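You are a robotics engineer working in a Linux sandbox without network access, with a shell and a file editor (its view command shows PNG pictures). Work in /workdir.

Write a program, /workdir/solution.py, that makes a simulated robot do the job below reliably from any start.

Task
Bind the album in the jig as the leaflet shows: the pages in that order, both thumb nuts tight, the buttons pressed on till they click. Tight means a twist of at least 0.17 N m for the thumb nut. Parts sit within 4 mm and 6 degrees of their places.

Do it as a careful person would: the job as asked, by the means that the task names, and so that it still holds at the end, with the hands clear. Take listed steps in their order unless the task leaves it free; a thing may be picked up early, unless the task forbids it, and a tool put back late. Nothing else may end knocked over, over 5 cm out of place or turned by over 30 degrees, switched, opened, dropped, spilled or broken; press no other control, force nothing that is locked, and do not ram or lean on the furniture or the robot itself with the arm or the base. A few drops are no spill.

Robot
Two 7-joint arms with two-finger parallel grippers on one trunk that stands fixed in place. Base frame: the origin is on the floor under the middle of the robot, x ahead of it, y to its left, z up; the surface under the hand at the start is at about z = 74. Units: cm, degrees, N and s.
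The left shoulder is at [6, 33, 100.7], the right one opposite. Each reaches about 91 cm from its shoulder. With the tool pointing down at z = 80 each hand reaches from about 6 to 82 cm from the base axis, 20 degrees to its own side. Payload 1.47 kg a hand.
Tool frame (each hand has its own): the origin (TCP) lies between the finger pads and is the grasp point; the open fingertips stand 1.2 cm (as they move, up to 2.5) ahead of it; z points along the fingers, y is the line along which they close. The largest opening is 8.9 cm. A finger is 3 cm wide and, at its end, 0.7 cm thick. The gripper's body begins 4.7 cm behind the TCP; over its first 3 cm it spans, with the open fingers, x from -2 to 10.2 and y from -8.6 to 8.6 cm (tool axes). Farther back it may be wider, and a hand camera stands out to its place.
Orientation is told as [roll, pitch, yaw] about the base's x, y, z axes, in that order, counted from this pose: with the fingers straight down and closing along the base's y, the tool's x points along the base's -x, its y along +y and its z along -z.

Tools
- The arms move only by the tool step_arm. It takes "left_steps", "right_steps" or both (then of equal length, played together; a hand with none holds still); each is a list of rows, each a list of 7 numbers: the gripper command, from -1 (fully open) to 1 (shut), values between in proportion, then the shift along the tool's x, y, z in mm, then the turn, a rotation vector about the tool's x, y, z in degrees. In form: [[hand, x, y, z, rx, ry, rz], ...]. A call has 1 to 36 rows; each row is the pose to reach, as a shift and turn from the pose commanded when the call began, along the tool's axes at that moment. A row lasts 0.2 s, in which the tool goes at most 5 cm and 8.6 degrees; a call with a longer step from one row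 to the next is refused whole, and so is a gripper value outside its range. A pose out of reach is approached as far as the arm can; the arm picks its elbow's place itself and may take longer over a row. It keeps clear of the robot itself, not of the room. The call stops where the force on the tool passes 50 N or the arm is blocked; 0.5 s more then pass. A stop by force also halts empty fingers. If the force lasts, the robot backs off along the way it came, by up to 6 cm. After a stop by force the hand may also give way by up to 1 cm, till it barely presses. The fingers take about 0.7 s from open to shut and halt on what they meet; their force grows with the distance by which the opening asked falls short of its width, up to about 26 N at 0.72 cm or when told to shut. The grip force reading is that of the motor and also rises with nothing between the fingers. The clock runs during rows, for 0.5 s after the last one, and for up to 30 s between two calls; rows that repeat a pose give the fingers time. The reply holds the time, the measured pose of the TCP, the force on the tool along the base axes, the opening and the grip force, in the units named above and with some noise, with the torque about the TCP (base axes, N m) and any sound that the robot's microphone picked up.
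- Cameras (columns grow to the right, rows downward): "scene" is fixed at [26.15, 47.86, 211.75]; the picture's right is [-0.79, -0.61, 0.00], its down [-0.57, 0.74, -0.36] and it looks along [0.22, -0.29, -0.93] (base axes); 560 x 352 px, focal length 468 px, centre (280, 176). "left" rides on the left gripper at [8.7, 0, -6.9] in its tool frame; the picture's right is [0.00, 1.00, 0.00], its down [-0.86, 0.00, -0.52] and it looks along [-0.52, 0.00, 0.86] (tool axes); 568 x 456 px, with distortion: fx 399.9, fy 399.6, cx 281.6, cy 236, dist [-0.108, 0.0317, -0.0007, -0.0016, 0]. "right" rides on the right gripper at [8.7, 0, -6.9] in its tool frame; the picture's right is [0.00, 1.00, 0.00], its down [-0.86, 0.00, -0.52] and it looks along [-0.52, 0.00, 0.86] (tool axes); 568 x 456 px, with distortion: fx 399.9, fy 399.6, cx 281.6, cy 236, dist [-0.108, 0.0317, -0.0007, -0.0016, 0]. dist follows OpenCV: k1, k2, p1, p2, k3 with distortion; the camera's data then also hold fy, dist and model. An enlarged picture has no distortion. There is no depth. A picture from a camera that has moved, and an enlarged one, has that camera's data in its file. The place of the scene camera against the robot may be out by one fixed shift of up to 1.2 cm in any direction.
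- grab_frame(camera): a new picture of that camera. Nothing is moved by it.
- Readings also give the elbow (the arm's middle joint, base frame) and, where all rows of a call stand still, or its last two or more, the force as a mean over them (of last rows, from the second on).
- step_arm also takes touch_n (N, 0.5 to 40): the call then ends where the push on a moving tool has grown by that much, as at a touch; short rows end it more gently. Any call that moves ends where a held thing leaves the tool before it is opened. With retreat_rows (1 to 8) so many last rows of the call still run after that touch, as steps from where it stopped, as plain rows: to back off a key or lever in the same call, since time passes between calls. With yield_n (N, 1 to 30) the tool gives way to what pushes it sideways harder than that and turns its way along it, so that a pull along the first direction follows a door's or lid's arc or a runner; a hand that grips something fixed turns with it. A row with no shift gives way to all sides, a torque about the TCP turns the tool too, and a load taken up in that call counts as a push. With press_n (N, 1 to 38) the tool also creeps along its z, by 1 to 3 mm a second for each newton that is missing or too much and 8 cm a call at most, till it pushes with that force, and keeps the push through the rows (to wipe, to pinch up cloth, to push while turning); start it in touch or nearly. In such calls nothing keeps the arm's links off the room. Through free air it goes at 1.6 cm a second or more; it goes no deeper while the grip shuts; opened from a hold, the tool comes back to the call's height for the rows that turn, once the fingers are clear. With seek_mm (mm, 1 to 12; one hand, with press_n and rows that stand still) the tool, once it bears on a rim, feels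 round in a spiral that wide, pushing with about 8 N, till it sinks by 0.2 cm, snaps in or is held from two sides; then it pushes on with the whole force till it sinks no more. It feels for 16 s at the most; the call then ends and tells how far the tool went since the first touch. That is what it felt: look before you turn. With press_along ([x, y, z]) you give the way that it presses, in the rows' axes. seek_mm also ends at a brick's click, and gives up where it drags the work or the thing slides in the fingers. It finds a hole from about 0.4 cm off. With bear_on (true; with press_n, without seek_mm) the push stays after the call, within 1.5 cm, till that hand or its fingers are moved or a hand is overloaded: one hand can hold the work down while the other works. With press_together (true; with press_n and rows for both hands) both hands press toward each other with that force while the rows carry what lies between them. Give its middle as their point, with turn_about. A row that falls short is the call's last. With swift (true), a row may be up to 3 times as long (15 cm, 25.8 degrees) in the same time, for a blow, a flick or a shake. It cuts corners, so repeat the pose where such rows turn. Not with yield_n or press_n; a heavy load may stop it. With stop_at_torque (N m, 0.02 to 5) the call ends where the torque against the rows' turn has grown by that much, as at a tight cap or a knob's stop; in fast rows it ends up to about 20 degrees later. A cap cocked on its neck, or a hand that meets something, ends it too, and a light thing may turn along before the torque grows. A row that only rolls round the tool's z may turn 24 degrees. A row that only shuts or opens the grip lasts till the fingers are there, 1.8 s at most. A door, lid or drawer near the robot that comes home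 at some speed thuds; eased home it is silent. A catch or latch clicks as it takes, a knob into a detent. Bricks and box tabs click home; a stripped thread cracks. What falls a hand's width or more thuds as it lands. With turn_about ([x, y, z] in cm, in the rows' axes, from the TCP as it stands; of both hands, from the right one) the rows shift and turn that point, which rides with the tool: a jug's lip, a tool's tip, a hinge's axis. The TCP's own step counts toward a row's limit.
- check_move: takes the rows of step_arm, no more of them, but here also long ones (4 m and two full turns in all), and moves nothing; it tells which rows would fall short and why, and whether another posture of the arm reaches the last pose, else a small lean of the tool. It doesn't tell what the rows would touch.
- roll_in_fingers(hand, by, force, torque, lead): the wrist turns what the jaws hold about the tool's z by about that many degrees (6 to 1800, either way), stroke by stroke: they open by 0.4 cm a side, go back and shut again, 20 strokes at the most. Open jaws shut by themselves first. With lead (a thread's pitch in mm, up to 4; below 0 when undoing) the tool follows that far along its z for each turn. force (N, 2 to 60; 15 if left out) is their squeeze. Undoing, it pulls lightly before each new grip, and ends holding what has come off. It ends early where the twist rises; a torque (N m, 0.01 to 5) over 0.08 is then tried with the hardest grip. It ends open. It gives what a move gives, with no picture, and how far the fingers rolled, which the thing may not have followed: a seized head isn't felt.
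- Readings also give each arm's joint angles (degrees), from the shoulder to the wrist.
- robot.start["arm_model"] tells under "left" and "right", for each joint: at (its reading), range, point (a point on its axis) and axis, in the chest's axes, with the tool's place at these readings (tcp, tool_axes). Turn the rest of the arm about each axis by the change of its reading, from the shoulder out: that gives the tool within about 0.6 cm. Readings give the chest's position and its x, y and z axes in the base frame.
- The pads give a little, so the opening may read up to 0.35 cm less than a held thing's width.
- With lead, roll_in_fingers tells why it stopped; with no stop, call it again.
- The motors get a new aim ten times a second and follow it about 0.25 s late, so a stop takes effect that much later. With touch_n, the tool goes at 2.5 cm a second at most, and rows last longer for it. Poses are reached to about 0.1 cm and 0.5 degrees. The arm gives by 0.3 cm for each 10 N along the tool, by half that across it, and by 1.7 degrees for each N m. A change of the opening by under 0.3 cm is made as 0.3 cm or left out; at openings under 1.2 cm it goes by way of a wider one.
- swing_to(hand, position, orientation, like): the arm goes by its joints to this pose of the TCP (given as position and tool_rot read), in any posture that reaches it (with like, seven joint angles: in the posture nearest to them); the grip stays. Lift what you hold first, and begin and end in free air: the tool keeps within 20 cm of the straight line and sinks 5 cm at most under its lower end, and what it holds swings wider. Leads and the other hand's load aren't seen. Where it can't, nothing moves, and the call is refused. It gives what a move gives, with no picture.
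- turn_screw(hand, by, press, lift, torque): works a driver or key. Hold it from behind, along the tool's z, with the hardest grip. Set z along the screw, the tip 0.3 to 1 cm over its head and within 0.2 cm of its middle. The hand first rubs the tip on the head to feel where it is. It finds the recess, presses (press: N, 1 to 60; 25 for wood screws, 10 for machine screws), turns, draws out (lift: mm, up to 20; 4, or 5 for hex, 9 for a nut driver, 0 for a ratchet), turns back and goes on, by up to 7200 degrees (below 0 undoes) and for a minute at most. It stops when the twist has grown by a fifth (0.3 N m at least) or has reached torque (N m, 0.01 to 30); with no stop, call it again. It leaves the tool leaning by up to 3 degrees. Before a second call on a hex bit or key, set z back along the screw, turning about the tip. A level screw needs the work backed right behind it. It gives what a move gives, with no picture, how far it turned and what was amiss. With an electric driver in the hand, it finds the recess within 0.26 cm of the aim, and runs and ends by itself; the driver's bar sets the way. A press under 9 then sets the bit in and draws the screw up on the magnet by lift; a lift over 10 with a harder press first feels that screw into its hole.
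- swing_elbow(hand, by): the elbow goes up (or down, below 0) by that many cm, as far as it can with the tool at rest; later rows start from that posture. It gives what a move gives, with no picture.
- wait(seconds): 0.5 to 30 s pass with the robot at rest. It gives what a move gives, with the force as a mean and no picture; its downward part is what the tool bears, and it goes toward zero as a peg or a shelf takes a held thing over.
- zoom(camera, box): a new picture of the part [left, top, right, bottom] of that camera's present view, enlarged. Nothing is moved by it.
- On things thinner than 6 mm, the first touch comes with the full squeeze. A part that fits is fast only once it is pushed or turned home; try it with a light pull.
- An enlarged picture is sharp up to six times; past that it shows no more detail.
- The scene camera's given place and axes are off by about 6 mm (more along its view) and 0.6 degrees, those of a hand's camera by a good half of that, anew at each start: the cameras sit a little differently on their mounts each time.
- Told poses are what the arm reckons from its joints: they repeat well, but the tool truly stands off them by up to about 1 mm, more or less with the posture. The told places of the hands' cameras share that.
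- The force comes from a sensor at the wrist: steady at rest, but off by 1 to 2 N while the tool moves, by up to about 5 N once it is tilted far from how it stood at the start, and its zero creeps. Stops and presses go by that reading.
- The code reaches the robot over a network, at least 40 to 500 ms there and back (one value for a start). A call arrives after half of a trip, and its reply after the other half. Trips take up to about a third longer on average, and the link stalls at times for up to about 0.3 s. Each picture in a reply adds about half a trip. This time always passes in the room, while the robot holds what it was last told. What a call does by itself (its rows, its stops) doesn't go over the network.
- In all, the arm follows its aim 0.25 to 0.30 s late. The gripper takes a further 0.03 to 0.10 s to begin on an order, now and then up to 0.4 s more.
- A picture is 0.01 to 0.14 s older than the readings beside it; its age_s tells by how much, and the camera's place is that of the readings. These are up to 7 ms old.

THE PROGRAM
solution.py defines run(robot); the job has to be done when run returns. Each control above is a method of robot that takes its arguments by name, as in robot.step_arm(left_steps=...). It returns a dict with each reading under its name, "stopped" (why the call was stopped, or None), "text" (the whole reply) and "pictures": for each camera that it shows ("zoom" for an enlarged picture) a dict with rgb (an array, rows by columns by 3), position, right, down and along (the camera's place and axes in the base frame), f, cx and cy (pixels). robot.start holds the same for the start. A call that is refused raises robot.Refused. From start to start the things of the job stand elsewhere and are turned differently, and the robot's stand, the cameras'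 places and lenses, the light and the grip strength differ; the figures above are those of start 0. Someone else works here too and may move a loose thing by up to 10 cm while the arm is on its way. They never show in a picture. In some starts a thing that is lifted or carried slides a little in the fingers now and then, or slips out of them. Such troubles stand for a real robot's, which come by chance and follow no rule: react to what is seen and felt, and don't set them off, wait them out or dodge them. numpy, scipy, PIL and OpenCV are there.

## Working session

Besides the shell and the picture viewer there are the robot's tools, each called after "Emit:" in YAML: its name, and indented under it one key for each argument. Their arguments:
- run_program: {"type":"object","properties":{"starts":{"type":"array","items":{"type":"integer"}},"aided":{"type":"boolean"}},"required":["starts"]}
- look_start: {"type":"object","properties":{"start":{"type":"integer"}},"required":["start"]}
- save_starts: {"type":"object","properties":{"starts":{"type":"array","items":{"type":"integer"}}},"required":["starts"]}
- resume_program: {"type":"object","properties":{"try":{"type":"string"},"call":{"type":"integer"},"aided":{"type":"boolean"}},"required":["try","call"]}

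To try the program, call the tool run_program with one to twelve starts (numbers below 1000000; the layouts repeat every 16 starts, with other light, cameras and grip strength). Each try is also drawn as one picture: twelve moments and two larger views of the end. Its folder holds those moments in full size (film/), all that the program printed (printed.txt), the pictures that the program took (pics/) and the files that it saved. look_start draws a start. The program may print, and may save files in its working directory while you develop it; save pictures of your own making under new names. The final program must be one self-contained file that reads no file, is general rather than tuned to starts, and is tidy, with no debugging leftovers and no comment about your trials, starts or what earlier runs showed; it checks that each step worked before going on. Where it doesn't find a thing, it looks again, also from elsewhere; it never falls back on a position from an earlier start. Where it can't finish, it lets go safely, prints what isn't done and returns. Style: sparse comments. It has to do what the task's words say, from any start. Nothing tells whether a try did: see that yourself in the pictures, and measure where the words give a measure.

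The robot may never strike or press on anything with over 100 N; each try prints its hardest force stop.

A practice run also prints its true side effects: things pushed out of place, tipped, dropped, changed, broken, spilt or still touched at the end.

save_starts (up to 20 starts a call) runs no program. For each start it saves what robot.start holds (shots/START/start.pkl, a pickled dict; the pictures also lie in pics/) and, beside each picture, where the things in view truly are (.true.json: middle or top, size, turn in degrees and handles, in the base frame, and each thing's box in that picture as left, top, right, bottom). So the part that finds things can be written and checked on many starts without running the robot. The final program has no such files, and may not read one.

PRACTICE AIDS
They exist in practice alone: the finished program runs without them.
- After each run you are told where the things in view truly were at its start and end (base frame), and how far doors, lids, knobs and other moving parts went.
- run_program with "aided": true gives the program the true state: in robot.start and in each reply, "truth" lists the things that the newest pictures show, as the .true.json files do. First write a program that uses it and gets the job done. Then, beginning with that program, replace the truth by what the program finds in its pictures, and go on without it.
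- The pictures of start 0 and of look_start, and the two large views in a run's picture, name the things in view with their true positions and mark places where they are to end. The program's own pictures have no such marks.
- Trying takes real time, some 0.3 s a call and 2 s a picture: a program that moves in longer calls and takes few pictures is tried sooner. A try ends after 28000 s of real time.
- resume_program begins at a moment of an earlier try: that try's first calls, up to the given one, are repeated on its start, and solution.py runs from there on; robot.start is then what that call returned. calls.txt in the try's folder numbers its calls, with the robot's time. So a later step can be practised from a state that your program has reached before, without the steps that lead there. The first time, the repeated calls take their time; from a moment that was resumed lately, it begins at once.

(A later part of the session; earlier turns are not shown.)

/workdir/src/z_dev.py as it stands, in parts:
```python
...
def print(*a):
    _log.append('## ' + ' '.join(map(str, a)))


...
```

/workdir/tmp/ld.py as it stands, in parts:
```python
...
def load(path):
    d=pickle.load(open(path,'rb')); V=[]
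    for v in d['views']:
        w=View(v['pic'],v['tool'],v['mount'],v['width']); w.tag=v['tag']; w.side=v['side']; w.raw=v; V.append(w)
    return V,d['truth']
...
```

```bash
cd /workdir; cat src/b_vision.py
```

```text
# The kit. Each part's origin is the middle of its underside; a sheet's spine lies towards its -x.

TRAY, STAND, JIG_PLATE = 0.6, 1.2, 0.8
BLOCK, DISC, HUB = 0.7, 0.9, 0.675
POST_X, POST_Y, POST_TOP, POST_RADIUS, THREAD = -5.9, 3.0, 6.4, 0.25, 1.3
STUD_X = 4.5
PITCH, TWIST = 1.0, 0.25


def segment(a, b, pitch=0.25):
    a, b = np.array(a, float), np.array(b, float)
    length = np.linalg.norm(b - a)
    n = max(1, int(length / pitch))
    points = a + np.outer((np.arange(n) + 0.5) / n, b - a)
    return np.hstack([points, np.tile((b - a) / length, (n, 1))])


def arc(x, y, z, radius, middle=0.0, sweep=360.0, pitch=0.15):
    n = max(3, int(np.radians(sweep) * radius / pitch))
    a = np.radians(middle + sweep * ((np.arange(n) + 0.5) / n - 0.5))
    c, s = np.cos(a), np.sin(a)
    return np.column_stack([x + radius * c, y + radius * s, np.full(n, z), -s, c, np.zeros(n)])


def box(x0, x1, y0, y1, z0, z1, eye):
    """Edges of the top, and the foot of each side that the eye sees clearly."""
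    corners = np.array([[x0, y0], [x1, y0], [x1, y1], [x0, y1]])
    edges = []
    for a, b in zip(corners, np.roll(corners, -1, 0)):
        edges.append(segment([*a, z1], [*b, z1]))
        outward = np.array([b[1] - a[1], a[0] - b[0]]) / np.linalg.norm(b - a)
        if eye is not None and (eye[:2] - a) @ outward > 0.08 * (eye[2] - z1):
            edges.append(segment([*a, z0], [*b, z0]))
    return edges


def drum(x, y, radius, z0, z1, eye, pitch=0.15):
    """The outline that an upright cylinder adds to its top: two flanks and the near foot."""
    if eye is None or np.hypot(eye[0] - x, eye[1] - y) < radius + 0.05 * eye[2]:
        return []
    facing = np.degrees(np.arctan2(eye[1] - y, eye[0] - x))
    half = np.degrees(np.arccos(radius / np.hypot(eye[0] - x, eye[1] - y)))
    flanks = [(x + radius * np.cos(a), y + radius * np.sin(a)) for a in np.radians([facing - half, facing + half])]
    return [arc(x, y, z0, radius, facing, 2 * half, pitch)] + [segment([*p, z0], [*p, z1], pitch) for p in flanks]


class Part:
    """A kind of part: its edges as seen from an eye (rows of point and direction), its colour and its grip."""
    period, cell = 360.0, 0.2
    levels, most_lean = (STAND, TRAY, 0.0), 18
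    width, grip_x, slides, play = 0.0, 0.0, (0.0,), 1.0
    # The support from which a match counts, and the score from which no better one is looked for.
    sure, clear = 0.8, 0.0

    def __init__(self, name, hue=None):
        self.name, self.hue = name, hue
        self.proper, self.postures = self, [self]

    def twins(self, T):
        """The poses in which the part looks the same as in T."""
        return [T @ turn(z=yaw) for yaw in np.arange(0, 360, self.period or 15)]

    def centred(self, view, T):
        return T

    def lowest(self, T):
        return apply(T, self.edges()[:, :3] * [1, 1, 0])[:, 2].min()

    def grasp(self, lean=np.eye(4)):
        """The tool's pose in the part's frame."""
        return shift(self.grip_x, 0, self.grip_z) @ lean @ shift(z=fingertip(self.width - 0.2)) @ DOWN


class Sheet(Part):
    radius, levels, play, most_lean = 8.5, (TRAY, 0.0), 1.8, 3
    patch = np.array([[x, y, 0.3] for x in np.arange(-4.2, 6.6, 0.5) for y in (-4.2, -3.9, 3.9, 4.2)])
    spine = np.array([[x, y, 0.3] for x in (-6.6, -6.0, -5.2) for y in np.arange(-2.0, 2.1, 0.5)])

    def __init__(self, name, hue, thickness, block=(1.8, 2.1, 3.3), holes=True):
        super().__init__(name, hue)
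        self.thickness, self.block, self.holes = thickness, block, holes
        self.height = thickness + BLOCK
        self.width, self.grip_x, self.grip_z = 2 * block[2], min(0.4, block[0]), thickness + 0.12

    def edges(self, eye=None):
        t, (x, dx, dy) = self.thickness, self.block
        edges = box(-7, 7, -4.7, 4.7, 0, t, eye) + box(x - dx, x + dx, -dy, dy, t, t + BLOCK, eye)
        edges.append(segment([-4.7, -4.7, t], [-4.7, 4.7, t], 0.15))
        if self.holes and eye is not None:
            edges += [arc(POST_X, y, t, 0.325) for y in (-POST_Y, POST_Y)]
        return np.vstack(edges)

    def looks_right(self, view, T):
        hue, saturation, value = view.colour(apply(T, self.patch))
        spine = view.colour(apply(T, self.spine))
        nearest = min(SHEETS, key=lambda sheet: abs(wrap(sheet.hue - hue)))
        return nearest is self and saturation > 0.3 and not spine[1] * spine[2] > 0.65 * saturation * value


class Spacer(Part):
    radius, height, thickness, period = 4.8, 0.7, 0.7, 180.0
    width, grip_z, slides, most_lean = 1.8, 0.12, (0.0, 2.2, 4.4), 9
    patch = np.array([[x, y, 0.7] for x in np.arange(-2.2, 2.3, 0.4) for y in (-0.5, 0, 0.5)])

    def edges(self, eye=None):
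        holes = [arc(x, 0, 0.7, 0.33, pitch=0.1) for x in (-POST_Y, POST_Y)]
        return np.vstack(box(-4.7, 4.7, -0.9, 0.9, 0, 0.7, eye) + holes)

    def looks_right(self, view, T):
        _, saturation, value = view.colour(apply(T, self.patch))
        holes = [view.colour(apply(T, arc(x, 0, 0.7, 0.12)[:, :3]))[2] for x in (-POST_Y, POST_Y)]
        return saturation < 0.45 and np.fmin(*holes) < 0.8 * value


class Bore(Part):
    """The hole in the top of a nut."""
    radius, period = 0.275, 0.0

    def edges(self, eye=None):
        return arc(0, 0, Nut.height, self.radius, pitch=0.04)


class Round(Part):
    """A small round part. Once fallen it may lie upside down or stand on its rim."""
    period, cell, sure, clear, slides = 0.0, 0.1, 0.65, 0.78, (0.0, 1.0, -1.0)

    def __init__(self, name, hue):
        super().__init__(name, hue)
        self.postures += [Upturned(self), OnEdge(self)]

    def face(self, view, T):
        """Whether the upper face has the right colour, and whether it has a hole."""
        ring, hole = (view.colour(apply(T, arc(0, 0, self.height, r, pitch=0.08)[:, :3])) for r in (0.55, 0.1))
        return self.coloured(*ring), hole[2] < 0.8 * ring[2], hole[1] < 0.85 * ring[1]


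class Nut(Round):
    radius, height = 1.212, 1.3
    width, grip_z, levels = 2.45, 0.45, (TRAY, 0.0)

    def edges(self, eye=None):
        top = [arc(0, 0, 1.3, self.radius), arc(0, 0, 1.3, Bore.radius, pitch=0.08)]
        return np.vstack(top + drum(0, 0, self.radius, 1.3 - DISC, 1.3, eye))

    def centred(self, view, T):
        return (candidates(view, Bore('bore'), [T], 0.75, 0.05, 1) or [T])[0]

    def coloured(self, hue, saturation, value):
        return abs(wrap(hue - self.hue)) < 28 and max(saturation, value - 0.2) > 0.55

    def looks_right(self, view, T):
        coloured, dark, dull = self.face(view, T)
        return coloured and (dark or dull)


class Button(Round):
    radius, height = 0.965, DISC
    width, grip_z = 1.95, 0.25

    def edges(self, eye=None):
        if eye is None:
            return arc(0, 0, 0.6, self.radius, pitch=0.1)
        facing = np.degrees(np.arctan2(eye[1], eye[0]))
        top = [arc(0, 0, 0.85, self.radius, facing + 180, 180, 0.1), arc(0, 0, 0.88, 0.62, pitch=0.25)]
        near = drum(0, 0, self.radius, 0, 0.85, eye, 0.1) or [arc(0, 0, 0.85, self.radius, facing, 180, 0.1)]
        return np.vstack(top + near)

    def coloured(self, hue, saturation, _):
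        if self.hue == 22:  # orange is close to wood, and paler under a sheen
            return 11 < hue < 33 and saturation > (0.6 if hue > 24 else 0.35)
        return abs(wrap(hue - self.hue)) < 28 and saturation > 0.15

    def looks_right(self, view, T):
        coloured, dark, _ = self.face(view, T)
        return coloured and not dark


class Upturned(Part):
    period, cell, sure, slides = 0.0, 0.1, 0.65, Round.slides
    grip_z, levels = 0.25, (TRAY, 0.0)

    def __init__(self, part):
        super().__init__(part.name)
        self.proper, self.radius, self.height, self.width = part, part.radius, part.height, part.width

    def edges(self, eye=None):
        top = [arc(0, 0, DISC, self.radius), arc(0, 0, self.height, 0.26, pitch=0.08)]
        hub = drum(0, 0, HUB, DISC, self.height, eye) if self.height > DISC else []
        return np.vstack(top + drum(0, 0, self.radius, 0, DISC, eye) + hub)

    def centred(self, view, T):
        return self.proper.centred(view, T)

    def looks_right(self, view, T):
        coloured, dark, dull = self.proper.face(view, T)
        return coloured and (dark or dull)


class OnEdge(Part):
    """Its axis lies along x."""
    period, cell, sure, slides = 180.0, 0.1, 0.68, Round.slides
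    levels = TRAY, 0.0

    def __init__(self, part):
        super().__init__(part.name)
        self.proper, self.radius, self.width = part, part.radius + 0.15, part.width
        self.height, self.grip_z = 2 * part.radius, part.radius - 0.5

    def edges(self, eye=None):
        r, side = self.proper.radius, -1 if eye is not None and eye[0] < 0 else 1
        T = shift(-side * DISC / 2, 0, r) @ turn(y=90 * side)
        at = apply(inv(T), [0, 0, 30] if eye is None else eye)
        face = arc(0, 0, DISC, r, np.degrees(np.arctan2(at[1], at[0])), 360 if at[2] > 3 else 180)
        edges = np.vstack(drum(0, 0, r, 0, DISC, at) + [face])
        points = apply(T, edges[:, :3])
        if eye is None:
            points[:, 2] = np.round(points[:, 2] / 0.3) * 0.3
        return np.hstack([points, edges[:, 3:] @ T[:3, :3].T])

    def looks_right(self, view, T):
        crown = [[x, y, self.height - 0.1] for x in (-0.2, 0, 0.2) for y in np.arange(-0.6, 0.7, 0.2)]
        return tilt_of(T) < 20 and self.proper.coloured(*view.colour(apply(T, crown)))


class Jig(Part):
    radius, height, period, levels, sure = 11.5, 1.5, 180.0, (0.0,), 0.55

    def edges(self, eye=None):
        edges = box(-9.2, 9.2, -6.9, 6.9, 0, 0.7, eye)
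        for sx in (-1, 1):
            for sy in (-1, 1):
                for xs, ys in (((7.29, 7.9), (2.9, 5.62)), ((5.1, 7.1), (5.0, 5.62))):
                    edges += box(*sorted(sx * x for x in xs), *sorted(sy * y for y in ys), 0.8, 1.47, None)
        return np.vstack(edges)

    def looks_right(self, view, T):
        corners = [[x * sx, y * sy, 1.45] for x, y in ((5.8, 5.35), (6.6, 5.35), (7.65, 4.6), (7.65, 3.6))
                   for sx in (-1, 1) for sy in (-1, 1)]
        hue, saturation, _ = view.colour(apply(T, corners))
        return abs(wrap(hue - self.hue)) < 25 and saturation > 0.35


class Posts(Part):
    """The stretch of the posts that stands out of the stack, in the back cover's frame."""

    def __init__(self, foot, sides=(-1, 1)):
        super().__init__('posts', 42)
        self.foot, self.sides = min(foot, POST_TOP - 0.2), sides

    def edges(self, eye):
        edges = []
        for y in np.array(self.sides) * POST_Y:
            facing = np.degrees(np.arctan2(eye[1] - y, eye[0] - POST_X))
            edges += drum(POST_X, y, POST_RADIUS, max(self.foot, POST_TOP - 3.5), POST_TOP - 0.1, eye, 0.1)[1:]
            edges.append(arc(POST_X, y, POST_TOP - 0.1, POST_RADIUS, facing + 180, 180, 0.04))
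            edges.append(arc(POST_X, y, POST_TOP, 0.155, pitch=0.04))
        return np.vstack(edges)


BACK = Sheet('brown back cover', 22, 0.4, holes=False)
FRONT = Sheet('purple front cover', 285, 0.4, block=(-0.8, 1.9, 3.0))
PAGES = [Sheet(colour + ' page', hue, 0.25) for colour, hue in dict(yellow=48, teal=178, red=357, blue=212).items()]
SHEETS = [BACK] + PAGES + [FRONT]
SPACER, NUT, JIG = Spacer('spacer strip'), Nut('thumb nut', 42), Jig('jig', 42)
BUTTONS = [Button(colour + ' button', hue) for colour, hue in dict(orange=22, green=112, pink=342).items()]


# Seeing

def vivid(change):
    """A colour change with its hue part doubled, so that shadows count for less."""
    return 2 * change - change.mean(-1, keepdims=True)


def edge_field(rgb):
    """Edge directions as doubled angles; the length is near 1 on a clean edge and 0 on a plain face."""
    image = np.log(cv2.GaussianBlur(rgb, (0, 0), 0.8) + 30)
    gx, gy = (vivid(cv2.Sobel(image, cv2.CV_32F, dx, 1 - dx, scale=1 / 8)) for dx in (1, 0))
    xx, yy, xy = ((a * b).sum(2) for a, b in ((gx, gx), (gy, gy), (gx, gy)))
    return (xx - yy + 2j * xy) / (xx + yy + 0.04 ** 2)


class View:
    """A hand camera's picture with the camera's pose and a mask of what the fingers leave free."""

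    def __init__(self, picture, tool, mount, opening):
        self.rgb = picture['rgb'].astype(np.float32)
        self.tool, self.camera = tool, tool @ mount
        self.focal = np.array([picture['f'], picture.get('fy', picture['f'])])
        self.middle = np.array([picture['cx'], picture['cy']])
        self.dist = picture.get('dist', np.zeros(5))
        self.matches, self.blurred = {}, {0: self.rgb}
        self.free = np.ones(self.rgb.shape[:2], np.uint8)
        self.free[[0, 1, -2, -1]] = self.free[:, [0, 1, -2, -1]] = 0
        tip, y = fingertip(opening), opening / 2
        profile = (-0.15, 0.1), (1.0, 0.1), (-0.15, -4), (2.2, -4)
        finger = [[x, y + dy, tip + dz] for x in (-1.8, 1.8) for dy, dz in profile]
        for side in (-1, 1):
            self.hide(apply(tool, np.array(finger) * [1, side, 1]))

    def hide(self, points, margin=0):
        outline = cv2.convexHull(self.project(points).astype(np.int32))
        cv2.fillConvexPoly(self.free, outline, 0)
        if margin:
            cv2.polylines(self.free, [outline], True, 0, 2 * margin)

    def project(self, points):
        q = (points - self.camera[:3, 3]) @ self.camera[:3, :3]
        x, y = (np.clip(q[..., k] / np.maximum(q[..., 2], 0.1), -1.5, 1.5) for k in (0, 1))
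        k1, k2, p1, p2, k3 = self.dist
        r = x * x + y * y
        a = 1 + r * (k1 + r * (k2 + r * k3))
        u, v = x * a + 2 * p1 * x * y + p2 * (r + 2 * x * x), y * a + p1 * (r + 2 * y * y) + 2 * p2 * x * y
        return np.stack([u, v], -1) * self.focal + self.middle

    def sample(self, image, pixels):
        maps = pixels.reshape(len(pixels), -1, 2).astype(np.float32)
        return cv2.remap(image, maps, None, cv2.INTER_LINEAR).reshape(pixels.shape[:-1] + image.shape[2:])

    def colour(self, points):
        """Hue, saturation and value of the median colour at these points; nan where none is in sight."""
        pixels = self.project(points)
        seen = self.sample(self.free, pixels) > 0
        if not seen.any():
            return np.full(3, np.nan)
        median = np.median(self.sample(self.rgb, pixels)[seen], 0) / 255
        return cv2.cvtColor(np.float32([[median]]), cv2.COLOR_RGB2HSV)[0, 0]

    def square_on(self, plane, steps):
        """The picture on a square grid in this plane (rows along y), and where it is valid."""
        pixels = self.project(apply(plane, np.stack([*np.meshgrid(steps, steps), np.zeros((len(steps),) * 2)], -1)))
        scale = (steps[1] - steps[0]) * self.focal[0] / (self.camera[2, 3] - plane[2, 3])
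        blur = round(0.3 * scale, 1) if scale > 1.5 else 0
        if blur not in self.blurred:
            self.blurred[blur] = cv2.GaussianBlur(self.rgb, (0, 0), blur)
        valid = cv2.erode(self.sample(self.free, pixels), np.ones((5, 5), np.uint8))
        return self.sample(self.blurred[blur], pixels), valid

    def project_edges(self, edges, T):
        points = apply(T, edges[:, :3])
        pixels = self.project(points)
        along = self.project(points + 0.01 * edges[:, 3:] @ T[:3, :3].T) - pixels
        along /= np.linalg.norm(along, axis=1, keepdims=True) + 1e-9
        return pixels, along, along[:, ::-1] * [1, -1]

    def slopes(self, pixels, across, along, steps):
        """Relative colour change across each edge, at these distances from it."""
        grid = (pixels[:, None, None] + across[:, None, None] * steps[:, None, None]
                + along[:, None, None] * np.array([-1.2, 0, 1.2])[:, None])
        a, b = (self.sample(self.rgb, grid + s * across[:, None, None]).mean(2) for s in (-0.8, 0.8))
        free = self.sample(self.free, grid).min(2)
        return free * np.linalg.norm(vivid((a - b) / ((a + b).mean(1, keepdims=True) / 2 + 30)), axis=2)

    def eye(self, T):
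        return apply(inv(T), self.camera[:3, 3])

    def in_sight(self, part, T):
        """Which of the part's edges nothing known hides."""
        return self.sample(self.free, self.project(apply(T, part.edges(self.eye(T))[:, :3]))) > 0

    def support(self, part, T, expected=0.55):
        """The share of the part's edges that the picture bears out. At least the expected share is counted."""
        seen = self.in_sight(part, T)
        if not seen.any():
            return 0.0
        pixels, along, across = self.project_edges(part.edges(self.eye(T))[seen], T)
        steps = np.array([-0.5, 0.5])
        a, b = (self.slopes(pixels, p, q, steps).max(1) ** 2 for p, q in ((across, along), (along, across)))
        return float(np.mean((a - b) / (a + b + 0.06 ** 2)) * min(1, seen.mean() / expected))


def strongest(matches):
    """The match with the most support, which comes first in each."""
    return max(matches, key=lambda match: match[0], default=None)


def candidates(view, part, planes, radius, cell, count):
    """The poses in these planes, round their origins, at which the part's top edges match the picture best."""
    def template(yaw):
        spin, image = np.exp(1j * np.radians(yaw)), np.zeros((len(levels), n, n), np.complex64)
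        p, t = np.rint((edges[:, 0] + 1j * edges[:, 1]) * spin / cell), (edges[:, 3] + 1j * edges[:, 4]) * spin
        np.add.at(image, (np.searchsorted(levels, edges[:, 2]), p.imag.astype(int), p.real.astype(int)), -t * t)
        return fft.fft2(image).conj()

    n = fft.next_fast_len(int(2 * (radius + part.radius) / cell) + 2)
    steps = (np.arange(n) - n // 2) * cell
    edges, yaws = part.edges(), np.arange(0, max(part.period, 1), 3.0)
    levels = np.unique(edges[:, 2])
    templates = list(map(template, yaws)) if len(planes) > 1 else map(template, yaws)
    found = []
    for plane in planes:
        images = [view.square_on(plane @ shift(z=level), steps) for level in levels]
        spectra = fft.fft2(np.complex64([edge_field(image) * valid for image, valid in images]))
        scores = np.array([fft.ifft2((spectra * pattern).sum(0)).real.copy() for pattern in templates])
        best = scores.max(0) / len(edges) * (np.hypot(*np.meshgrid(steps, steps)) <= radius)
        peaks = np.argwhere((best == ndimage.maximum_filter(best, int(1.2 / cell) | 1)) & (best > 0.12))
        for i, j in sorted(map(tuple, peaks), key=lambda at: -best[at])[:count]:
            found.append((best[i, j], plane @ flat(steps[j], steps[i], 0, yaws[scores[:, i, j].argmax()])))
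    return [T for _, T in sorted(found, key=lambda pair: -pair[0])]


def fit(view, part, T, freedom, reach=0.3):
    """Pulls the part's edges onto the picture's. freedom is the spread allowed about T, in the part's axes."""
    prior, freedom = T, np.maximum(freedom, 1e-4)
    tiny = np.diag([0.01, 0.01, 0.01, 0.1, 0.1, 0.1])
    scale = view.focal[0] / np.linalg.norm(view.eye(T))
    steps = np.arange(-12, 12.1, 0.5)
    for widths in (np.linspace(np.clip(0.6 * reach * scale, 1.5, 5), 1.5, 8), [1.5, 1.3, 1.1, 1.0, 1.0], [0.9] * 6):
        edges = part.edges(view.eye(T))
        pixels, along, across = view.project_edges(edges, T)
        moved = [(view.project(apply(T @ pose(d), edges[:, :3])) - pixels) / d.sum() for d in tiny]
        J = (np.array(moved) * across).sum(2).T
        slope = view.slopes(pixels, across, along, steps) * (view.sample(view.free, pixels) > 0)[:, None]
        before, here, after = slope[:, :-2], slope[:, 1:-1], slope[:, 2:]
        peak = (here > before) & (here >= after) & (before * after > 0)
        places = steps[1:-1] + 0.25 * peak * (after - before) / np.maximum(2 * here - before - after, 1e-6)
        strength = peak * here ** 2 / (here + 0.15)
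        d, so_far = np.zeros(6), offset(np.eye(4), inv(prior) @ T)
        for width in widths:
            pull = strength * np.exp(-0.5 * ((places - (J @ d)[:, None]) / width) ** 2)
            share = pull / (pull.sum(1, keepdims=True) + 0.03)
            d = np.linalg.solve((J.T * share.sum(1)) @ J + np.diag(freedom ** -2.0),
                                J.T @ (share * places).sum(1) - so_far / freedom ** 2)
        T = T @ pose(d)
    return T


def best_fit(view, part, T, freedom, starts, least=0.3):
    """The support and pose of the best fit from several starts about T. Slipping out of sight is no gain."""
    expected = max(least, 0.9 * view.in_sight(part, T).mean())
    fits = [fit(view, part, fit(view, part, T @ start, freedom, 0.2), freedom, 0.1) for start in starts]
    return strongest((view.support(part, P, expected), P) for P in fits)


def settle(view, part, T):
    """The support and pose of a fit that leaves height and lean free."""
    for reach in (0.6, 0.4, 0.2):
        T = fit(view, part, T, [0.5, 0.5, 0.6, 6, 6, 3] if part.period else [0.3, 0.3, 0.4, 1, 1, 0], reach)
    return view.support(part, T, 0.4), T


def sight(view, part, T, table):
    """Refines a rough pose of a part that lies about. Gives how well the picture bears it out, and the pose."""
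    def at_height(P, z):
        ray = apply(P, [0, 0, part.height]) - view.camera[:3, 3]
        return shift(*(ray * (z - P[2, 3]) / ray[2])) @ P

    propped = T[2, 3] - table > 1.4 or (part.radius > 3 and tilt_of(T) > 2)
    options = [settle(view, part, part.centred(view, T))] if propped else []
    spin = 3.0 if part.period else 0.0
    top = shift(z=part.height)
    T = rough = part.centred(view, flat(*apply(T, [0, 0, part.height]), yaw_of(T)) @ inv(top))
    for reach in (0.5, 0.3):
        T = fit(view, part, T, [0.5, 0.5, 0.6, 0, 0, spin], reach)
    level = table + min(part.levels, key=lambda z: abs(table + z - T[2, 3]))
    lying = fit(view, part, at_height(T, level), [0.3, 0.3, 0, 0, 0, spin])
    support = view.support(part, lying)
    options.append((support + 0.03, lying))
    if part.radius > 3:
        if support < 0.84 and max(support, view.support(part, T)) > 0.3:
            options.append(settle(view, part, T))
    elif not part.period and (part.proper is NUT or support < 0.77):
        for a in np.radians(range(0, 360, 60)):
            start = at_height(rough @ top @ turn(22 * np.cos(a), 22 * np.sin(a)) @ inv(top), table + 0.45)
            leaning = fit(view, part, start, [0.3, 0.3, 0.2, 8, 8, 0], 0.15)
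            if -0.2 < leaning[2, 3] - table < 1.8 and tilt_of(leaning) < 40:
                options.append((view.support(part, leaning), leaning))
    return strongest(options)


def detect(view, part, radius, table):
    """The poses round the picture's middle at which it shows such a part, each with its support."""
    key = type(part), part.height, part.width, radius
    if key not in view.matches:
        plane = shift(*aimed_at(view.camera, table), table + np.mean(part.levels))
        rough = candidates(view, part, [plane], radius, part.cell, 9)
        view.matches[key] = [sight(view, part, T, table) for T in rough]
    return [(support, T) for support, T in view.matches[key] if support > part.sure and part.looks_right(view, T)]


def hunt(view, part, middle, table):
    """Like detect, for a fallen part: it may lie at any height and lean."""
    planes = [shift(*middle, table + z) for z in np.arange(0, 6.6, 0.6)]
    if part.radius > 3:
        leans = [turn(tilt * np.cos(a), tilt * np.sin(a))
                 for tilt in (12, 24, 36) for a in np.radians(range(0, 360, 720 // tilt))]
        planes += [shift(*middle, table + z) @ lean for lean in leans for z in np.arange(-1, 7.1, 1.0)]
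    rough = candidates(view, part, planes, 8, 1.5 * part.cell, 4)
    likely = (T for T in rough if -0.8 < part.lowest(T) - table < 6 and part.looks_right(view, T))
    found = [settle(view, part, T) for T in islice(likely, 25)]
    return [(support, T) for support, T in found if support > part.sure - 0.1 and part.looks_right(view, T)]


def distinct(found):
    """The poses, best first, without repeats."""
    poses = []
    for _, T in sorted(found, key=lambda pair: -pair[0]):
        if all(gap(T, P) > 1.7 for P in poses):
            poses.append(T)
    return poses
```

```bash
cd /workdir; cat tmp/t43.py; echo ------; cat tmp/t36.py; echo ------; cat tmp/par.sh; echo ------; cat tmp/stress.py; echo -----; cat tmp/ed.py; ls runs | tail -30; nproc
```

```text
import glob,re,numpy as np
for p in sorted(glob.glob('runs/0[23]*/log.txt')):
    L=open(p).read().split('\n'); part=''; table=74
    for i,l in enumerate(L):
        if l.startswith('## < feel_table'): table=float(l.split()[-1].strip('()').split(',')[-1])
        if l.startswith('## > install'): part=l.split(',')[-1].strip(')')
        if l.startswith('## < sink') and ',to,0.00,' in l and part in('yellow','teal','red','blue','purple','brown'):
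            a=[x for x in L[max(0,i-3):i] if re.match(r'\d+ t=',x)]; b=[x for x in L[i:i+4] if re.match(r'\d+ t=',x)]
            if not a or not b: continue
            f=lambda x:[eval(v) for v in re.findall(r'(?<= )(\[[-0-9., ]+\])(?= )',x)[-2:]]+[float(re.search(r' w=([0-9.]+)',x).group(1)),eval(re.search(r'F=(\[.*?\])',x).group(1))]
            A,B=f(a[-1]),f(b[0])
            if A[0][0]>72 or abs(B[3][2])>1.5: print(p[5:17],a[-1].split()[0],part,A[0],'tab %.2f'%table,A[1],'dz %.2f dx %.2f'%(B[0][2]-A[0][2],B[0][0]-A[0][0]),B[2],B[3])
------
import sys
exec(open('tmp/t31.py').read().split("if __name__")[0])
def rebuild(run,st):
    class R: start=pickle.load(open('shots/%d/start.pkl'%(int(run.split('start')[1].split('_')[0])%16),'rb'))
    b=Binder(R); b.table,b.album,b.anchor=st['table'],np.array(st['album']),np.array(st.get('anchor',st['album']))
    b.arm=b.arms[st['side']=='right']
    b.fitted=[(s[0],np.array(T)) for s,T in zip(leaflet(),st['fitted'])]
    b.places={p:[np.array(T) for T in st['places'][p.name]] for p in [JIG,SPACER,NUT]+SHEETS+BUTTONS}
    return b
def states(run):
    return [eval(l[l.index('{'):]) for l in open(f'runs/{run}/log.txt') if l.startswith('## STATE')]
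if __name__=='__main__':
  runs=sorted(glob.glob('runs/022_*')+glob.glob('runs/021_*')+glob.glob('runs/019_*'))
  for run in [r[5:] for r in runs][int(sys.argv[1])::2]:
    out=[]; tmax=0
    for st in states(run):
        try: b=rebuild(run,st)
        except Exception as e: out.append(repr(e)); break
        part,seats=leaflet()[st['step']]; b.begin(part,seats)
        if not b.places[part]: out.append('%d:none'%st['step']); continue
        T=b.places[part].pop(0); t0=time.time()
        arm,tool,tw=b.plan_grasp(T,0.5); c=b.clash(tool,b.obstacles()); m=offset(np.eye(4),inv(tw@part.grasp())@tool); tmax=max(tmax,time.time()-t0)
        if c>0 or np.abs(m).max()>0.5 or not seats_in_reach(arm,b.anchor,part,seats): out.append('%d%s %s clash %.2f %s tilt %.0f'%(st['step'],part.name[:4],arm.side[0],c,np.round(m,1).tolist(),tilt_of(T)))
    print(run,'%.1fs'%tmax,*out,sep=' | ')
------
#!/bin/sh
cd /workdir; export OMP_NUM_THREADS=1 OPENBLAS_NUM_THREADS=1
python3 $1 0 2 $2 $3 > tmp/o1.txt 2>&1 & python3 $1 1 2 $2 $3 > tmp/o2.txt 2>&1; wait; cat tmp/o1.txt tmp/o2.txt
------


_drop = dict(armed=None, left=0, rng=None, mode=0)
_carry0, _hover0, _install0, _run0 = Binder.carry, Arm.hover, Binder.install, run


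def _carry1(b, T):
    if _drop['left'] and not _drop['armed']:
        _drop['left'] -= 1
        _drop['armed'] = 'carry' if _drop['rng'].random() < 0.8 else 'wait'
    return _carry0(b, T)


def _hover1(a, T, h):
    if _drop['armed'] == 'wait': _drop['armed'] = 'hover'
    return _hover0(a, T, h)


def _retighten(b):
    for seats in [s for p, s in leaflet() if p is NUT]:
        arm = b.arm
        ok = seats_in_reach(arm, b.anchor, NUT, seats)
        if not ok: continue
        tool = b.album @ min(ok, key=lambda s: abs(arm.winding(b.anchor @ s @ DOWN))) @ NUT.grasp()
        arm.opening = 3.6
        b.move(arm, shift(z=4) @ tool)
        h = arm.sink(tool, 0.0, [0.0])
        r = arm.roll(90)
        _log.append('## RETIGHTEN h=%.2f %s' % (h, ' | '.join(l for l in arm.reply['text'].split('\n') if not l.startswith(('left', 'right', 'chest')))))
        arm.set_opening(3.6); arm.rise(6)


def _install1(b, part, seats):
    step, rng = len(b.fitted), _drop['rng']
    p = STRESS(step, _drop['mode'])
    _drop['left'] = int(p) + (rng.random() < p % 1); _drop['armed'] = None
    _install0(b, part, seats)
    if step == 12 and RETIGHTEN: _retighten(b)


Binder.carry, Arm.hover, Binder.install = _carry1, _hover1, _install1


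class _Dropper:
    def __init__(s, r): s._r = r
    def __getattr__(s, n): return getattr(s._r, n)
    def step_arm(s, **kw):
        if _state[1].n > 850: raise RuntimeError('call limit')
        key = [k for k in kw if 'steps' in k][0]; rows = kw[key]
        if _drop['armed'] in ('carry', 'hover') and len(rows) >= 4:
            _log.append('## DROP in ' + _drop['armed']); _drop['armed'] = None
            k = int(_drop['rng'].integers(1, len(rows))); grip = rows[0][0]
            rows = [list(r) for r in rows[:k + 3]]
            for r in rows[k:]: r[0] = max(-1, grip - 0.4)
            s._r.step_arm(**{key: rows})
            r = dict(s._r.step_arm(**{key: [[grip, 0, 0, 0, 0, 0, 0]]})); r['stopped'] = 'dropped'
            return r
        return s._r.step_arm(**kw)


def run(robot):
    seed = int(abs(np.array(robot.start['pictures']['left']['rgb'], float)).sum()) % 100003
    _drop['rng'] = np.random.default_rng(seed); _drop['mode'] = seed % 2
    _log.append('## MODE %d' % _drop['mode'])
    _run0(_Dropper(robot))


RETIGHTEN = False
def STRESS(step, mode):
    if mode == 0: return 0.3 if step in (0, 2, 4, 6, 8, 10) else 0.4 if step < 11 else 0.4
    return 0.0 if step < 11 else 0.8
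-----
class Ed:
    def __init__(s,p): s.p='/workdir/src/'+p; s.s=open(s.p).read()
    def rep(s,a,b):
        assert s.s.count(a)==1,(s.s.count(a),a); s.s=s.s.replace(a,b); open(s.p,'w').write(s.s)
    def between(s,a,b,new):
        i=s.s.index(a); j=s.s.index(b,i); s.s=s.s[:i]+new+s.s[j:]; open(s.p,'w').write(s.s)
031_start74
031_start76
031_start77
031_start81
031_start89
032_start100
032_start101
032_start102
032_start103
032_start104
032_start105
032_start106
032_start107
032_start108
032_start109
032_start110
032_start111
033_start112
033_start113
033_start114
033_start115
033_start116
033_start117
033_start118
033_start119
033_start120
033_start121
033_start122
033_start123
tmp
2
```

```bash
cd /workdir; cat src/z_dev.py; cat tmp/ev.py; cat tmp/lg.py; cat tmp/mo.py
```

```text
import pickle, time, traceback, sys
_run = globals().get("_run", run)
_views, _fits, _log = [], [], []


class _Robot:
    def __init__(s, robot):
        s._r = robot; s.start = robot.start; s.Refused = robot.Refused; s.n = s.t = 0; s.truth = robot.start.get('truth')
    def __getattr__(s, name):
        f = getattr(s._r, name)
        def call(**kw):
            r = f(**kw); s.n += 1; s.t = r.get('time_s', s.t)
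            s.truth = r.get('truth', s.truth)
            side = 'left' if 'left_steps' in kw or kw.get('hand') == 'left' else 'right'
            if 'left_position' in r:
                opts = {k: v for k, v in kw.items() if 'steps' not in k}
                _log.append('%d t=%.0f %s %s %s n=%d %s %s w=%.2f F=%s M=%s J=%s stop=%s' % (s.n, r['time_s'], name, side[0], opts, len(kw.get(side + '_steps', [])), r[side + '_position'], r[side + '_tool_rot'], r[side + '_width'], r[side + '_ft_force'], r[side + '_torque'], [round(j) for j in r[side + '_joint angles']], r['stopped']))
                extra = {k: v for k, v in r.items() if not k.startswith(('left', 'right', 'chest')) and k not in ('text', 'time_s', 'stopped', 'pictures', 'truth')}
                if extra: _log.append('     ' + str(extra))
                if name != 'step_arm' or 'press_n' in kw or 'short' in r['text']: _log.append('     TEXT ' + ' | '.join(l for l in r['text'].split('\n') if not l.startswith(('left', 'right', 'chest'))))
            else:
                _log.append('%d %s %s view=%d' % (s.n, name, kw, len(_views)))
            return r
        return call


_look = Arm.look
def _look2(self):
    got = {}
    self.catch_up()
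    grab = self.robot.grab_frame
    class R:
        def grab_frame(s, **kw):
            r = grab(**kw); got['pic'] = r['pictures'][self.side]; return r
        def __getattr__(s, name): return getattr(robot, name)
    robot, self.robot = self.robot, R()
    try: v = _look(self)
    finally: self.robot = robot
    v.index = len(_views)
    pic = dict(got['pic']); pic['rgb'] = np.array(pic['rgb'], np.uint8)
    f = sys._getframe(1)
    _views.append(dict(pic=pic, tool=v.tool, mount=self.mount, width=self.width, side=self.side, tag=f.f_code.co_name + '<' + f.f_back.f_code.co_name, truth=robot.truth, call=robot.n, fits={}))
    return v
Arm.look = _look2

def _fmt(v):
    if isinstance(v, Part): return v.name.split()[0] + ('' if v.proper is v else '/' + type(v).__name__)
    if isinstance(v, Arm): return v.side[0]
    if isinstance(v, View): return 'v%d' % v.index
    if isinstance(v, np.ndarray) and v.shape == (4, 4):
        W = v @ DOWN if v[2, 2] < -0.5 else v
        return '<%.2f %.2f %.2f y%.1f t%.1f>' % (*W[:3, 3], yaw_of(W), tilt_of(W))
    if isinstance(v, np.ndarray): return str(np.round(v, 2).tolist())
    if isinstance(v, (list, tuple)): return '(' + ','.join(map(_fmt, v[:6])) + ')'
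    if isinstance(v, (float, np.floating)): return '%.2f' % v
    return str(v)


def _keep(view, part, T, q):
    if hasattr(view, 'index'):
        _views[view.index]['fits'][part.name] = dict(T=T, q=q, posture=type(part).__name__, foot=getattr(part, 'foot', None), sides=getattr(part, 'sides', None))


def _trace(owner, name, enter=None, leave=None):
    f = getattr(owner, name)
    def g(self, *a, **k):
        if enter: _log.append('## > %s %s' % (name, _fmt(enter(self, *a))))
        try:
            r = f(self, *a, **k)
        except (Amiss, Blocked, Slipped, Stuck) as e:
            if not hasattr(e, 'told'):
                e.told = True; tb = traceback.extract_tb(e.__traceback__)[-1]
                _log.append('## !! %s %s in %s:%d (%s) hold=%s' % (type(e).__name__, e, tb.name, tb.lineno, name, _fmt(self.arm.hold) if getattr(self, 'arm', None) else ''))
                _events.append('%s:%s@%d' % (_state[0], tb.name, _state[1].n))
            raise
        if leave: _log.append('## < %s %s' % (name, _fmt(leave(self, r, *a))))
        return r
    setattr(owner, name, g)


_events, _state = [], ['', None]
_best_fit = best_fit
def best_fit(view, part, T, *a):
    q, P = _best_fit(view, part, T, *a); _keep(view, part, P, q)
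    _log.append('##   fit %s %s q=%.2f d=%s' % (_fmt(view), _fmt(part), q, _fmt(offset(np.eye(4), inv(T) @ P))))
    return q, P


def _recognised(b, r, view, part, T):
    if r: _keep(view, r[0], r[1], 0)
    return [view, *r, view.support(*r)] if r else [view, part, None, sight(view, part, T, b.table)]


def _installing(b, part, seats):
    _state[0] = '%d%s' % (len(b.fitted), _fmt(part))
    _log.append('## STATE ' + repr(dict(step=len(b.fitted), table=float(b.table), anchor=b.anchor.tolist(), album=b.album.tolist(), side=b.arm.side,
        mounts=[a.mount.tolist() for a in b.arms], places={p.name: [T.tolist() for T in v] for p, v in b.places.items()}, fitted=[T.tolist() for _, T in b.fitted])))
    return [len(b.fitted), part]


_trace(Binder, 'install', _installing)
_trace(Binder, 'survey', None, lambda b, r: ' '.join('%s:%d' % (_fmt(p), len(v)) for p, v in b.places.items()))
_trace(Binder, 'feel_table', None, lambda b, r, arm: b.table)
_trace(Binder, 'calibrate', lambda b, arm: _state.append(arm.mount) or arm, lambda b, r, arm: offset(_state[-1], arm.mount))
_trace(Binder, 'find_jig', None, lambda b, r: b.anchor)
_trace(Binder, 'search', None, lambda b, r, part, near: [part, near, r])
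_trace(Binder, 'recognise', None, _recognised)
_trace(Binder, 'take', None, lambda b, r: [b.arm, r, b.arm.width, offset(np.eye(4), b.part.grasp() @ b.arm.hold)])
_trace(Binder, 'put_down', lambda b, *a: b.part, lambda b, r, *a: b.spot)
_trace(Binder, 'find_album', None, lambda b, r, *a: offset(b.anchor, b.album))
_trace(Binder, 'look_at_load', None, lambda b, r: offset(np.eye(4), b.part.grasp() @ b.arm.hold))
_trace(Binder, 'check', None, lambda b, r, seat: offset(b.album @ seat, b.spot))
_trace(Arm, 'press', None, lambda a, r, f: [r, f, a.pose, a.force])
_trace(Binder, 'turn_up', lambda b: b.part)
_trace(Binder, 'tighten', lambda b, s: '')
for _n in ('fit_part', 'prepare', 'clear_off'): _trace(Binder, _n)
_trace(Arm, 'sink', None, lambda a, r, T, end, *x: [r, 'to', end, offset(T, a.pose)[[0, 1, 3, 4, 5]], a.force])
_trace(Arm, 'roll', None, lambda a, r, by: [r, a.pose])

_print = print
def print(*a):
    _log.append('## ' + ' '.join(map(str, a)))


def run(robot):
    t0 = time.time()
    r = _state[1] = _Robot(robot)
    try:
        _run(r)
    except Exception:
        _log.append('## ' + traceback.format_exc()); _print(traceback.format_exc()[-400:])
    finally:
        pickle.dump(dict(views=_views, truth=robot.start.get('truth')), open('data.pkl', 'wb'))
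        open('log.txt', 'w').write('\n'.join(_log) + '\n')
        _print('calls', r.n, 'real %.0f s' % (time.time() - t0), '|', 'sim %s' % r.t, ' '.join(_events), *[l for l in _log if l.startswith('## Stopped')])
# ev.py run from to: the ## lines only, compact, with the truth at each view
import sys,re,pickle,numpy as np
run,a,b=sys.argv[1],int(sys.argv[2]),int(sys.argv[3]); kind=sys.argv[4] if len(sys.argv)>4 else None
V=pickle.load(open(f'runs/{run}/data.pkl','rb'))['views']; n=0; last=None
for l in open(f'runs/{run}/log.txt'):
    m=re.match(r'(\d+) ',l)
    if m: n=int(m.group(1))
    if not a<=n<=b: continue
    m=re.search(r'grab_frame.*view=(\d+)',l)
    if m and kind:
        d=V[int(m.group(1))]; t=[(t['centre'],t['tilt']) for t in d['truth'] or [] if t['name'].startswith(kind) and (t['tilt'] or kind!='spacer')]
        if t and t!=last: print('   truth',str(t).replace(' ','')); last=t
    if l.startswith('##') and not l.startswith('## STATE'):
        l=l[3:].strip().replace(', ',',').split(' hold=')[0]; l=re.sub(r'(\d\.\d)\d',r'\1',l) if l.startswith(('< search','< recog')) else l
        if l.startswith('< sink'): l=l.split(',[')[0]+' F'+l.split(',[')[-1]
        print(n,l.lstrip('< ')[:130])
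import sys,re
# lg.py run from to
L=open(f'runs/{sys.argv[1]}/log.txt').read().split('\n')
a,b=int(sys.argv[2]),int(sys.argv[3]); n=0
for l in L:
    m=re.match(r'(\d+) ',l)
    if m: n=int(m.group(1))
    if a<=n<=b and not l.startswith("     {'stopped in"):
        l=l.replace('the force on the tool changed by as much as was asked','TOUCH').replace("; the commanded pose now lies on the row's line, as far along as the tool got",'').replace('step_arm ','').replace(' stop=None','').replace(', ',',').replace('stopped in ','')
        print(l[:int(sys.argv[4]) if len(sys.argv)>4 else 220])
# mo.py cols scale run:idx ... raw views with their fits
exec(open('tmp/ld.py').read())
P={p.name:p for p in SHEETS+BUTTONS+[SPACER,NUT,JIG]}; ims=[]; C={}
for a in sys.argv[3:]:
    run,i=a.split(':'); raw=i.endswith('r'); i=int(i.rstrip('r'))
    if run not in C: C={run:pickle.load(open(f'runs/{run}/data.pkl','rb'))['views']}
    d=C[run][i]; v=View(d['pic'],d['tool'],d['mount'],d['width'])
    im=overlay(v,[] if raw else [(P[n],f['T']) for n,f in d['fits'].items() if n in P],float(sys.argv[2])); cv2.putText(im,a[4:]+' '+d['tag'].split('<')[0],(4,im.shape[0]-8),0,.5,(0,255,255),1); ims.append(im)
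tile(ims,int(sys.argv[1]),'tmp/a.png')
```

```bash
cd /workdir; rm -rf src_old7; cp -r src src_old7; python3 tmp/t43.py | tail -40
```

```text
022_start49/ 215 blue [75.45, -28.21, 76.99] tab 74.02 [-0.1, 0.0, -87.2] dz 0.01 dx -0.01 6.59 [0.1, 0.2, 0.1]
022_start50/ 88 brown [58.02, -1.15, 77.69] tab 74.03 [4.3, -0.1, -87.5] dz 0.05 dx -0.06 6.59 [1.3, 0.8, 1.8]
022_start50/ 245 red [76.65, 31.79, 77.02] tab 74.03 [-0.2, 0.0, -90.2] dz 0.00 dx 0.01 6.59 [0.1, -0.5, 0.1]
022_start50/ 316 blue [75.63, -35.25, 77.04] tab 74.03 [0.1, 0.0, -91.7] dz 0.04 dx 0.00 6.59 [0.1, 0.1, 0.2]
022_start51/ 252 blue [43.79, 8.2, 76.42] tab 73.99 [-0.2, -0.2, -179.3] dz 0.03 dx 0.02 6.61 [0.4, 0.1, 3.3]
022_start53/ 50 brown [60.95, 36.82, 77.18] tab 73.99 [0.2, 0.1, -90.1] dz 0.03 dx 0.01 6.59 [-1.0, -0.3, 2.3]
022_start54/ 298 purple [44.46, 9.03, 76.66] tab 74.00 [0.2, -0.3, 179.7] dz 0.15 dx 0.01 6.0 [-0.3, -0.1, 2.5]
022_start57/ 220 blue [69.32, -25.34, 76.96] tab 73.95 [0.3, 0.1, -93.8] dz 0.01 dx 0.07 6.6 [-0.3, -1.0, 2.2]
030_start64/ 156 red [76.47, 46.8, 76.96] tab 73.98 [3.0, 0.5, -89.9] dz 0.07 dx 0.03 6.6 [0.7, 0.0, 2.1]
030_start64/ 197 blue [76.52, -18.27, 77.05] tab 73.98 [2.8, 0.8, -89.9] dz 0.01 dx 0.00 6.6 [-0.2, -0.1, 0.2]
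030_start65/ 176 red [76.56, 36.88, 77.06] tab 74.02 [0.1, 0.3, -89.8] dz 0.01 dx -0.01 6.59 [-0.3, 0.3, -0.1]
030_start65/ 227 blue [75.57, -28.27, 77.09] tab 74.02 [0.0, 0.1, -87.2] dz -0.01 dx 0.00 6.59 [0.1, -0.5, 1.2]
030_start66/ 220 red [65.1, 8.04, 79.01] tab 73.99 [-13.0, 4.0, -66.0] dz 0.26 dx 0.10 5.74 [-0.5, -0.5, 3.7]
030_start66/ 233 red [65.73, 8.27, 78.85] tab 73.99 [-12.0, 4.3, -66.0] dz 0.10 dx -0.02 5.7 [-0.1, -0.6, 2.0]
030_start67/ 127 teal [50.46, 41.8, 76.96] tab 74.00 [0.1, 0.0, -89.5] dz 0.10 dx 0.03 6.6 [0.9, 0.1, 2.0]
030_start70/ 116 yellow [43.19, 8.95, 76.52] tab 74.01 [0.0, -0.1, 179.7] dz 0.02 dx 0.01 6.59 [-1.1, 0.3, 2.6]
030_start70/ 324 purple [61.2, -22.02, 77.21] tab 74.01 [0.3, -0.2, -89.7] dz 0.15 dx 0.04 5.99 [0.3, -0.1, 2.1]
030_start73/ 119 yellow [41.61, 7.11, 76.46] tab 73.99 [0.0, -0.2, -177.8] dz 0.02 dx 0.03 6.6 [0.3, 0.1, 1.9]
030_start78/ 190 red [75.71, 37.86, 77.09] tab 74.02 [0.1, -0.3, -87.5] dz -0.02 dx -0.01 6.6 [-0.4, 0.5, 0.2]
030_start78/ 250 blue [76.61, -28.3, 77.03] tab 74.02 [-0.1, 0.0, -90.2] dz 0.02 dx 0.00 6.6 [-1.0, 0.5, 0.2]
031_start64/ 155 red [76.54, 46.77, 76.99] tab 73.98 [2.9, 0.6, -89.8] dz 0.02 dx -0.01 6.6 [0.4, 0.0, 0.8]
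031_start64/ 193 blue [76.51, -18.32, 76.94] tab 73.98 [3.0, 0.7, -89.8] dz 0.07 dx 0.03 6.6 [-0.5, -0.2, 0.7]
031_start65/ 177 red [76.59, 36.86, 76.99] tab 74.02 [0.0, -0.1, -89.7] dz 0.02 dx 0.01 6.59 [-0.4, 0.1, 0.2]
031_start65/ 233 blue [75.49, -28.35, 76.99] tab 74.02 [-0.1, -0.1, -87.0] dz 0.02 dx -0.01 6.59 [-0.1, -0.5, 1.2]
031_start66/ 187 red [76.53, 31.92, 76.99] tab 73.99 [-0.3, 0.0, -89.7] dz 0.03 dx 0.01 6.59 [-0.5, 0.0, -0.6]
031_start66/ 199 red [66.03, 7.85, 79.08] tab 73.99 [-7.2, 1.8, -91.8] dz 0.23 dx 0.13 6.7 [0.3, 0.5, 2.7]
031_start66/ 312 blue [75.59, -35.15, 77.12] tab 73.99 [0.0, 0.0, -91.9] dz 0.00 dx -0.01 6.59 [0.3, -0.1, 1.0]
031_start77/ 287 red [72.08, 42.41, 77.06] tab 74.02 [0.0, 0.0, -92.1] dz 0.02 dx 0.01 6.59 [-0.1, 0.3, -0.6]
031_start81/ 163 red [76.6, 36.84, 77.02] tab 73.99 [0.0, -0.1, -90.4] dz 0.01 dx 0.00 6.61 [-0.2, -0.2, 0.4]
031_start81/ 208 blue [75.46, -27.96, 77.03] tab 73.99 [0.0, 0.4, -87.5] dz -0.01 dx 0.00 6.61 [0.1, -0.6, 0.1]
031_start89/ 49 brown [61.0, 41.8, 77.21] tab 74.02 [0.0, -0.2, -90.5] dz 0.03 dx 0.01 6.59 [-0.5, -0.4, 3.0]
031_start89/ 395 purple [59.84, -18.51, 77.25] tab 74.02 [0.0, -0.1, -76.9] dz 0.11 dx 0.04 5.99 [-0.5, -0.5, 2.9]
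033_start112 152 red [76.49, 46.93, 77.02] tab 74.02 [3.0, 0.6, -89.6] dz 0.04 dx 0.01 6.61 [-0.5, -0.2, 0.9]
033_start112 163 red [74.36, 40.88, 77.4] tab 74.02 [3.1, -0.9, -138.8] dz 0.01 dx 0.01 6.61 [0.0, -0.3, 0.1]
033_start112 246 blue [76.54, -18.27, 77.1] tab 74.02 [3.3, 0.8, -89.8] dz 0.33 dx 0.12 5.77 [0.0, -0.4, 3.5]
033_start112 256 blue [77.2, -18.17, 77.03] tab 74.02 [3.0, 0.6, -89.3] dz 0.41 dx 0.14 5.71 [-0.1, 0.4, 3.9]
033_start113 177 red [76.61, 36.8, 77.02] tab 74.00 [-0.1, 0.4, -90.2] dz 0.00 dx 0.02 6.59 [0.2, -0.5, 0.3]
033_start113 216 blue [75.29, -28.21, 76.99] tab 74.00 [0.0, -0.1, -87.2] dz 0.01 dx 0.00 6.59 [0.1, 0.4, -0.2]
033_start114 165 red [76.58, 31.83, 76.98] tab 73.92 [0.3, 0.0, -90.0] dz 0.01 dx 0.00 6.6 [0.2, 0.1, 0.2]
033_start114 204 blue [75.7, -35.25, 76.95] tab 73.92 [0.3, -0.1, -92.4] dz 0.03 dx 0.03 6.6 [0.2, 0.0, 0.8]
```

```bash
cd /workdir; python3 tmp/ev.py 033_start112 0 2000 | grep -n "install\|Stopped" ; python3 - <<'E'
import pickle,glob,json
for s in range(16):
    t=json.load(open(glob.glob(f'shots/{s}/pics/*scene*.true.json')[0]))
    t=t['things'] if isinstance(t,dict) and 'things' in t else t
    out=[]
    for o in t:
        if isinstance(o,dict) and 'centre' in o and o['centre'][0]>70 and any(k in o['name'] for k in('page','cover','spacer','nut','button')): out.append((o['name'],o['centre'][:2],o.get('turn')))
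    print(s,out)
E
```

```text
11:39 > install (0,brown)
24:58 > install (1,spacer)
38:75 > install (2,yellow)
52:92 > install (3,spacer)
66:109 > install (4,teal)
84:128 > install (5,spacer)
98:145 > install (6,red)
124:175 > install (7,spacer)
165:236 > install (8,blue)
196:504 !! Stuck the blue page could not be fitted in install:1426 (install)
197:504 Stopped: the blue page could not be fitted. Not fitted: blue page,spacer strip,purple front cover,thumb nut,thumb nut,orange butto
0 [('red album page', [76.6, 47.2], None), ('spacer strip', [71.8, 32.8], None), ('blue album page', [76.6, -17.8], None), ('spacer strip', [77.6, 32.8], None), ('thumb nut', [73.5, -7.2], None), ('pink snap button', [72.0, -3.5], None)]
1 [('red album page', [76.6, 37.2], None), ('spacer strip', [71.8, 22.8], None), ('blue album page', [75.5, -27.7], None), ('spacer strip', [77.6, 22.8], None), ('pink snap button', [70.2, -13.6], None)]
2 [('red album page', [76.6, 32.2], None), ('spacer strip', [71.8, 17.8], None), ('blue album page', [75.6, -34.8], None), ('spacer strip', [77.6, 17.8], None), ('thumb nut', [71.6, -13.8], None), ('pink snap button', [71.5, -20.3], None)]
3 [('red album page', [71.6, 42.2], None), ('blue album page', [71.6, -22.8], None), ('spacer strip', [72.6, 27.8], None)]
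4 [('red album page', [71.6, 42.2], None), ('blue album page', [71.6, -22.8], None), ('spacer strip', [72.6, 27.8], None)]
5 [('red album page', [71.6, 37.2], None), ('spacer strip', [72.6, 22.8], None)]
6 [('red album page', [71.6, 42.2], None), ('blue album page', [71.6, -22.8], None), ('spacer strip', [72.6, 27.8], None)]
7 [('red album page', [71.2, 42.2], None), ('blue album page', [71.6, -22.8], None), ('spacer strip', [72.3, 27.8], None)]
8 [('red album page', [71.6, 42.2], None), ('blue album page', [71.6, -22.8], None), ('spacer strip', [72.6, 27.8], None)]
9 [('red album page', [71.6, 42.2], None), ('spacer strip', [72.6, 27.8], None)]
10 [('red album page', [71.6, 37.2], None), ('blue album page', [71.6, -27.8], None), ('spacer strip', [72.6, 22.8], None)]
11 [('red album page', [71.6, 42.2], None), ('blue album page', [71.6, -22.8], None), ('spacer strip', [72.6, 27.8], None)]
12 [('red album page', [71.6, 42.2], None), ('blue album page', [71.6, -22.8], None), ('spacer strip', [72.6, 27.8], None)]
13 [('red album page', [71.6, 42.2], None), ('blue album page', [71.6, -22.8], None), ('spacer strip', [72.6, 27.8], None)]
14 [('red album page', [75.7, 38.2], None), ('spacer strip', [71.5, 23.6], None), ('blue album page', [76.6, -27.8], None), ('spacer strip', [77.3, 23.9], None), ('pink snap button', [72.0, -13.5], None)]
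15 [('red album page', [71.6, 42.2], None), ('blue album page', [70.3, -23.7], None), ('spacer strip', [72.6, 27.8], None)]
```

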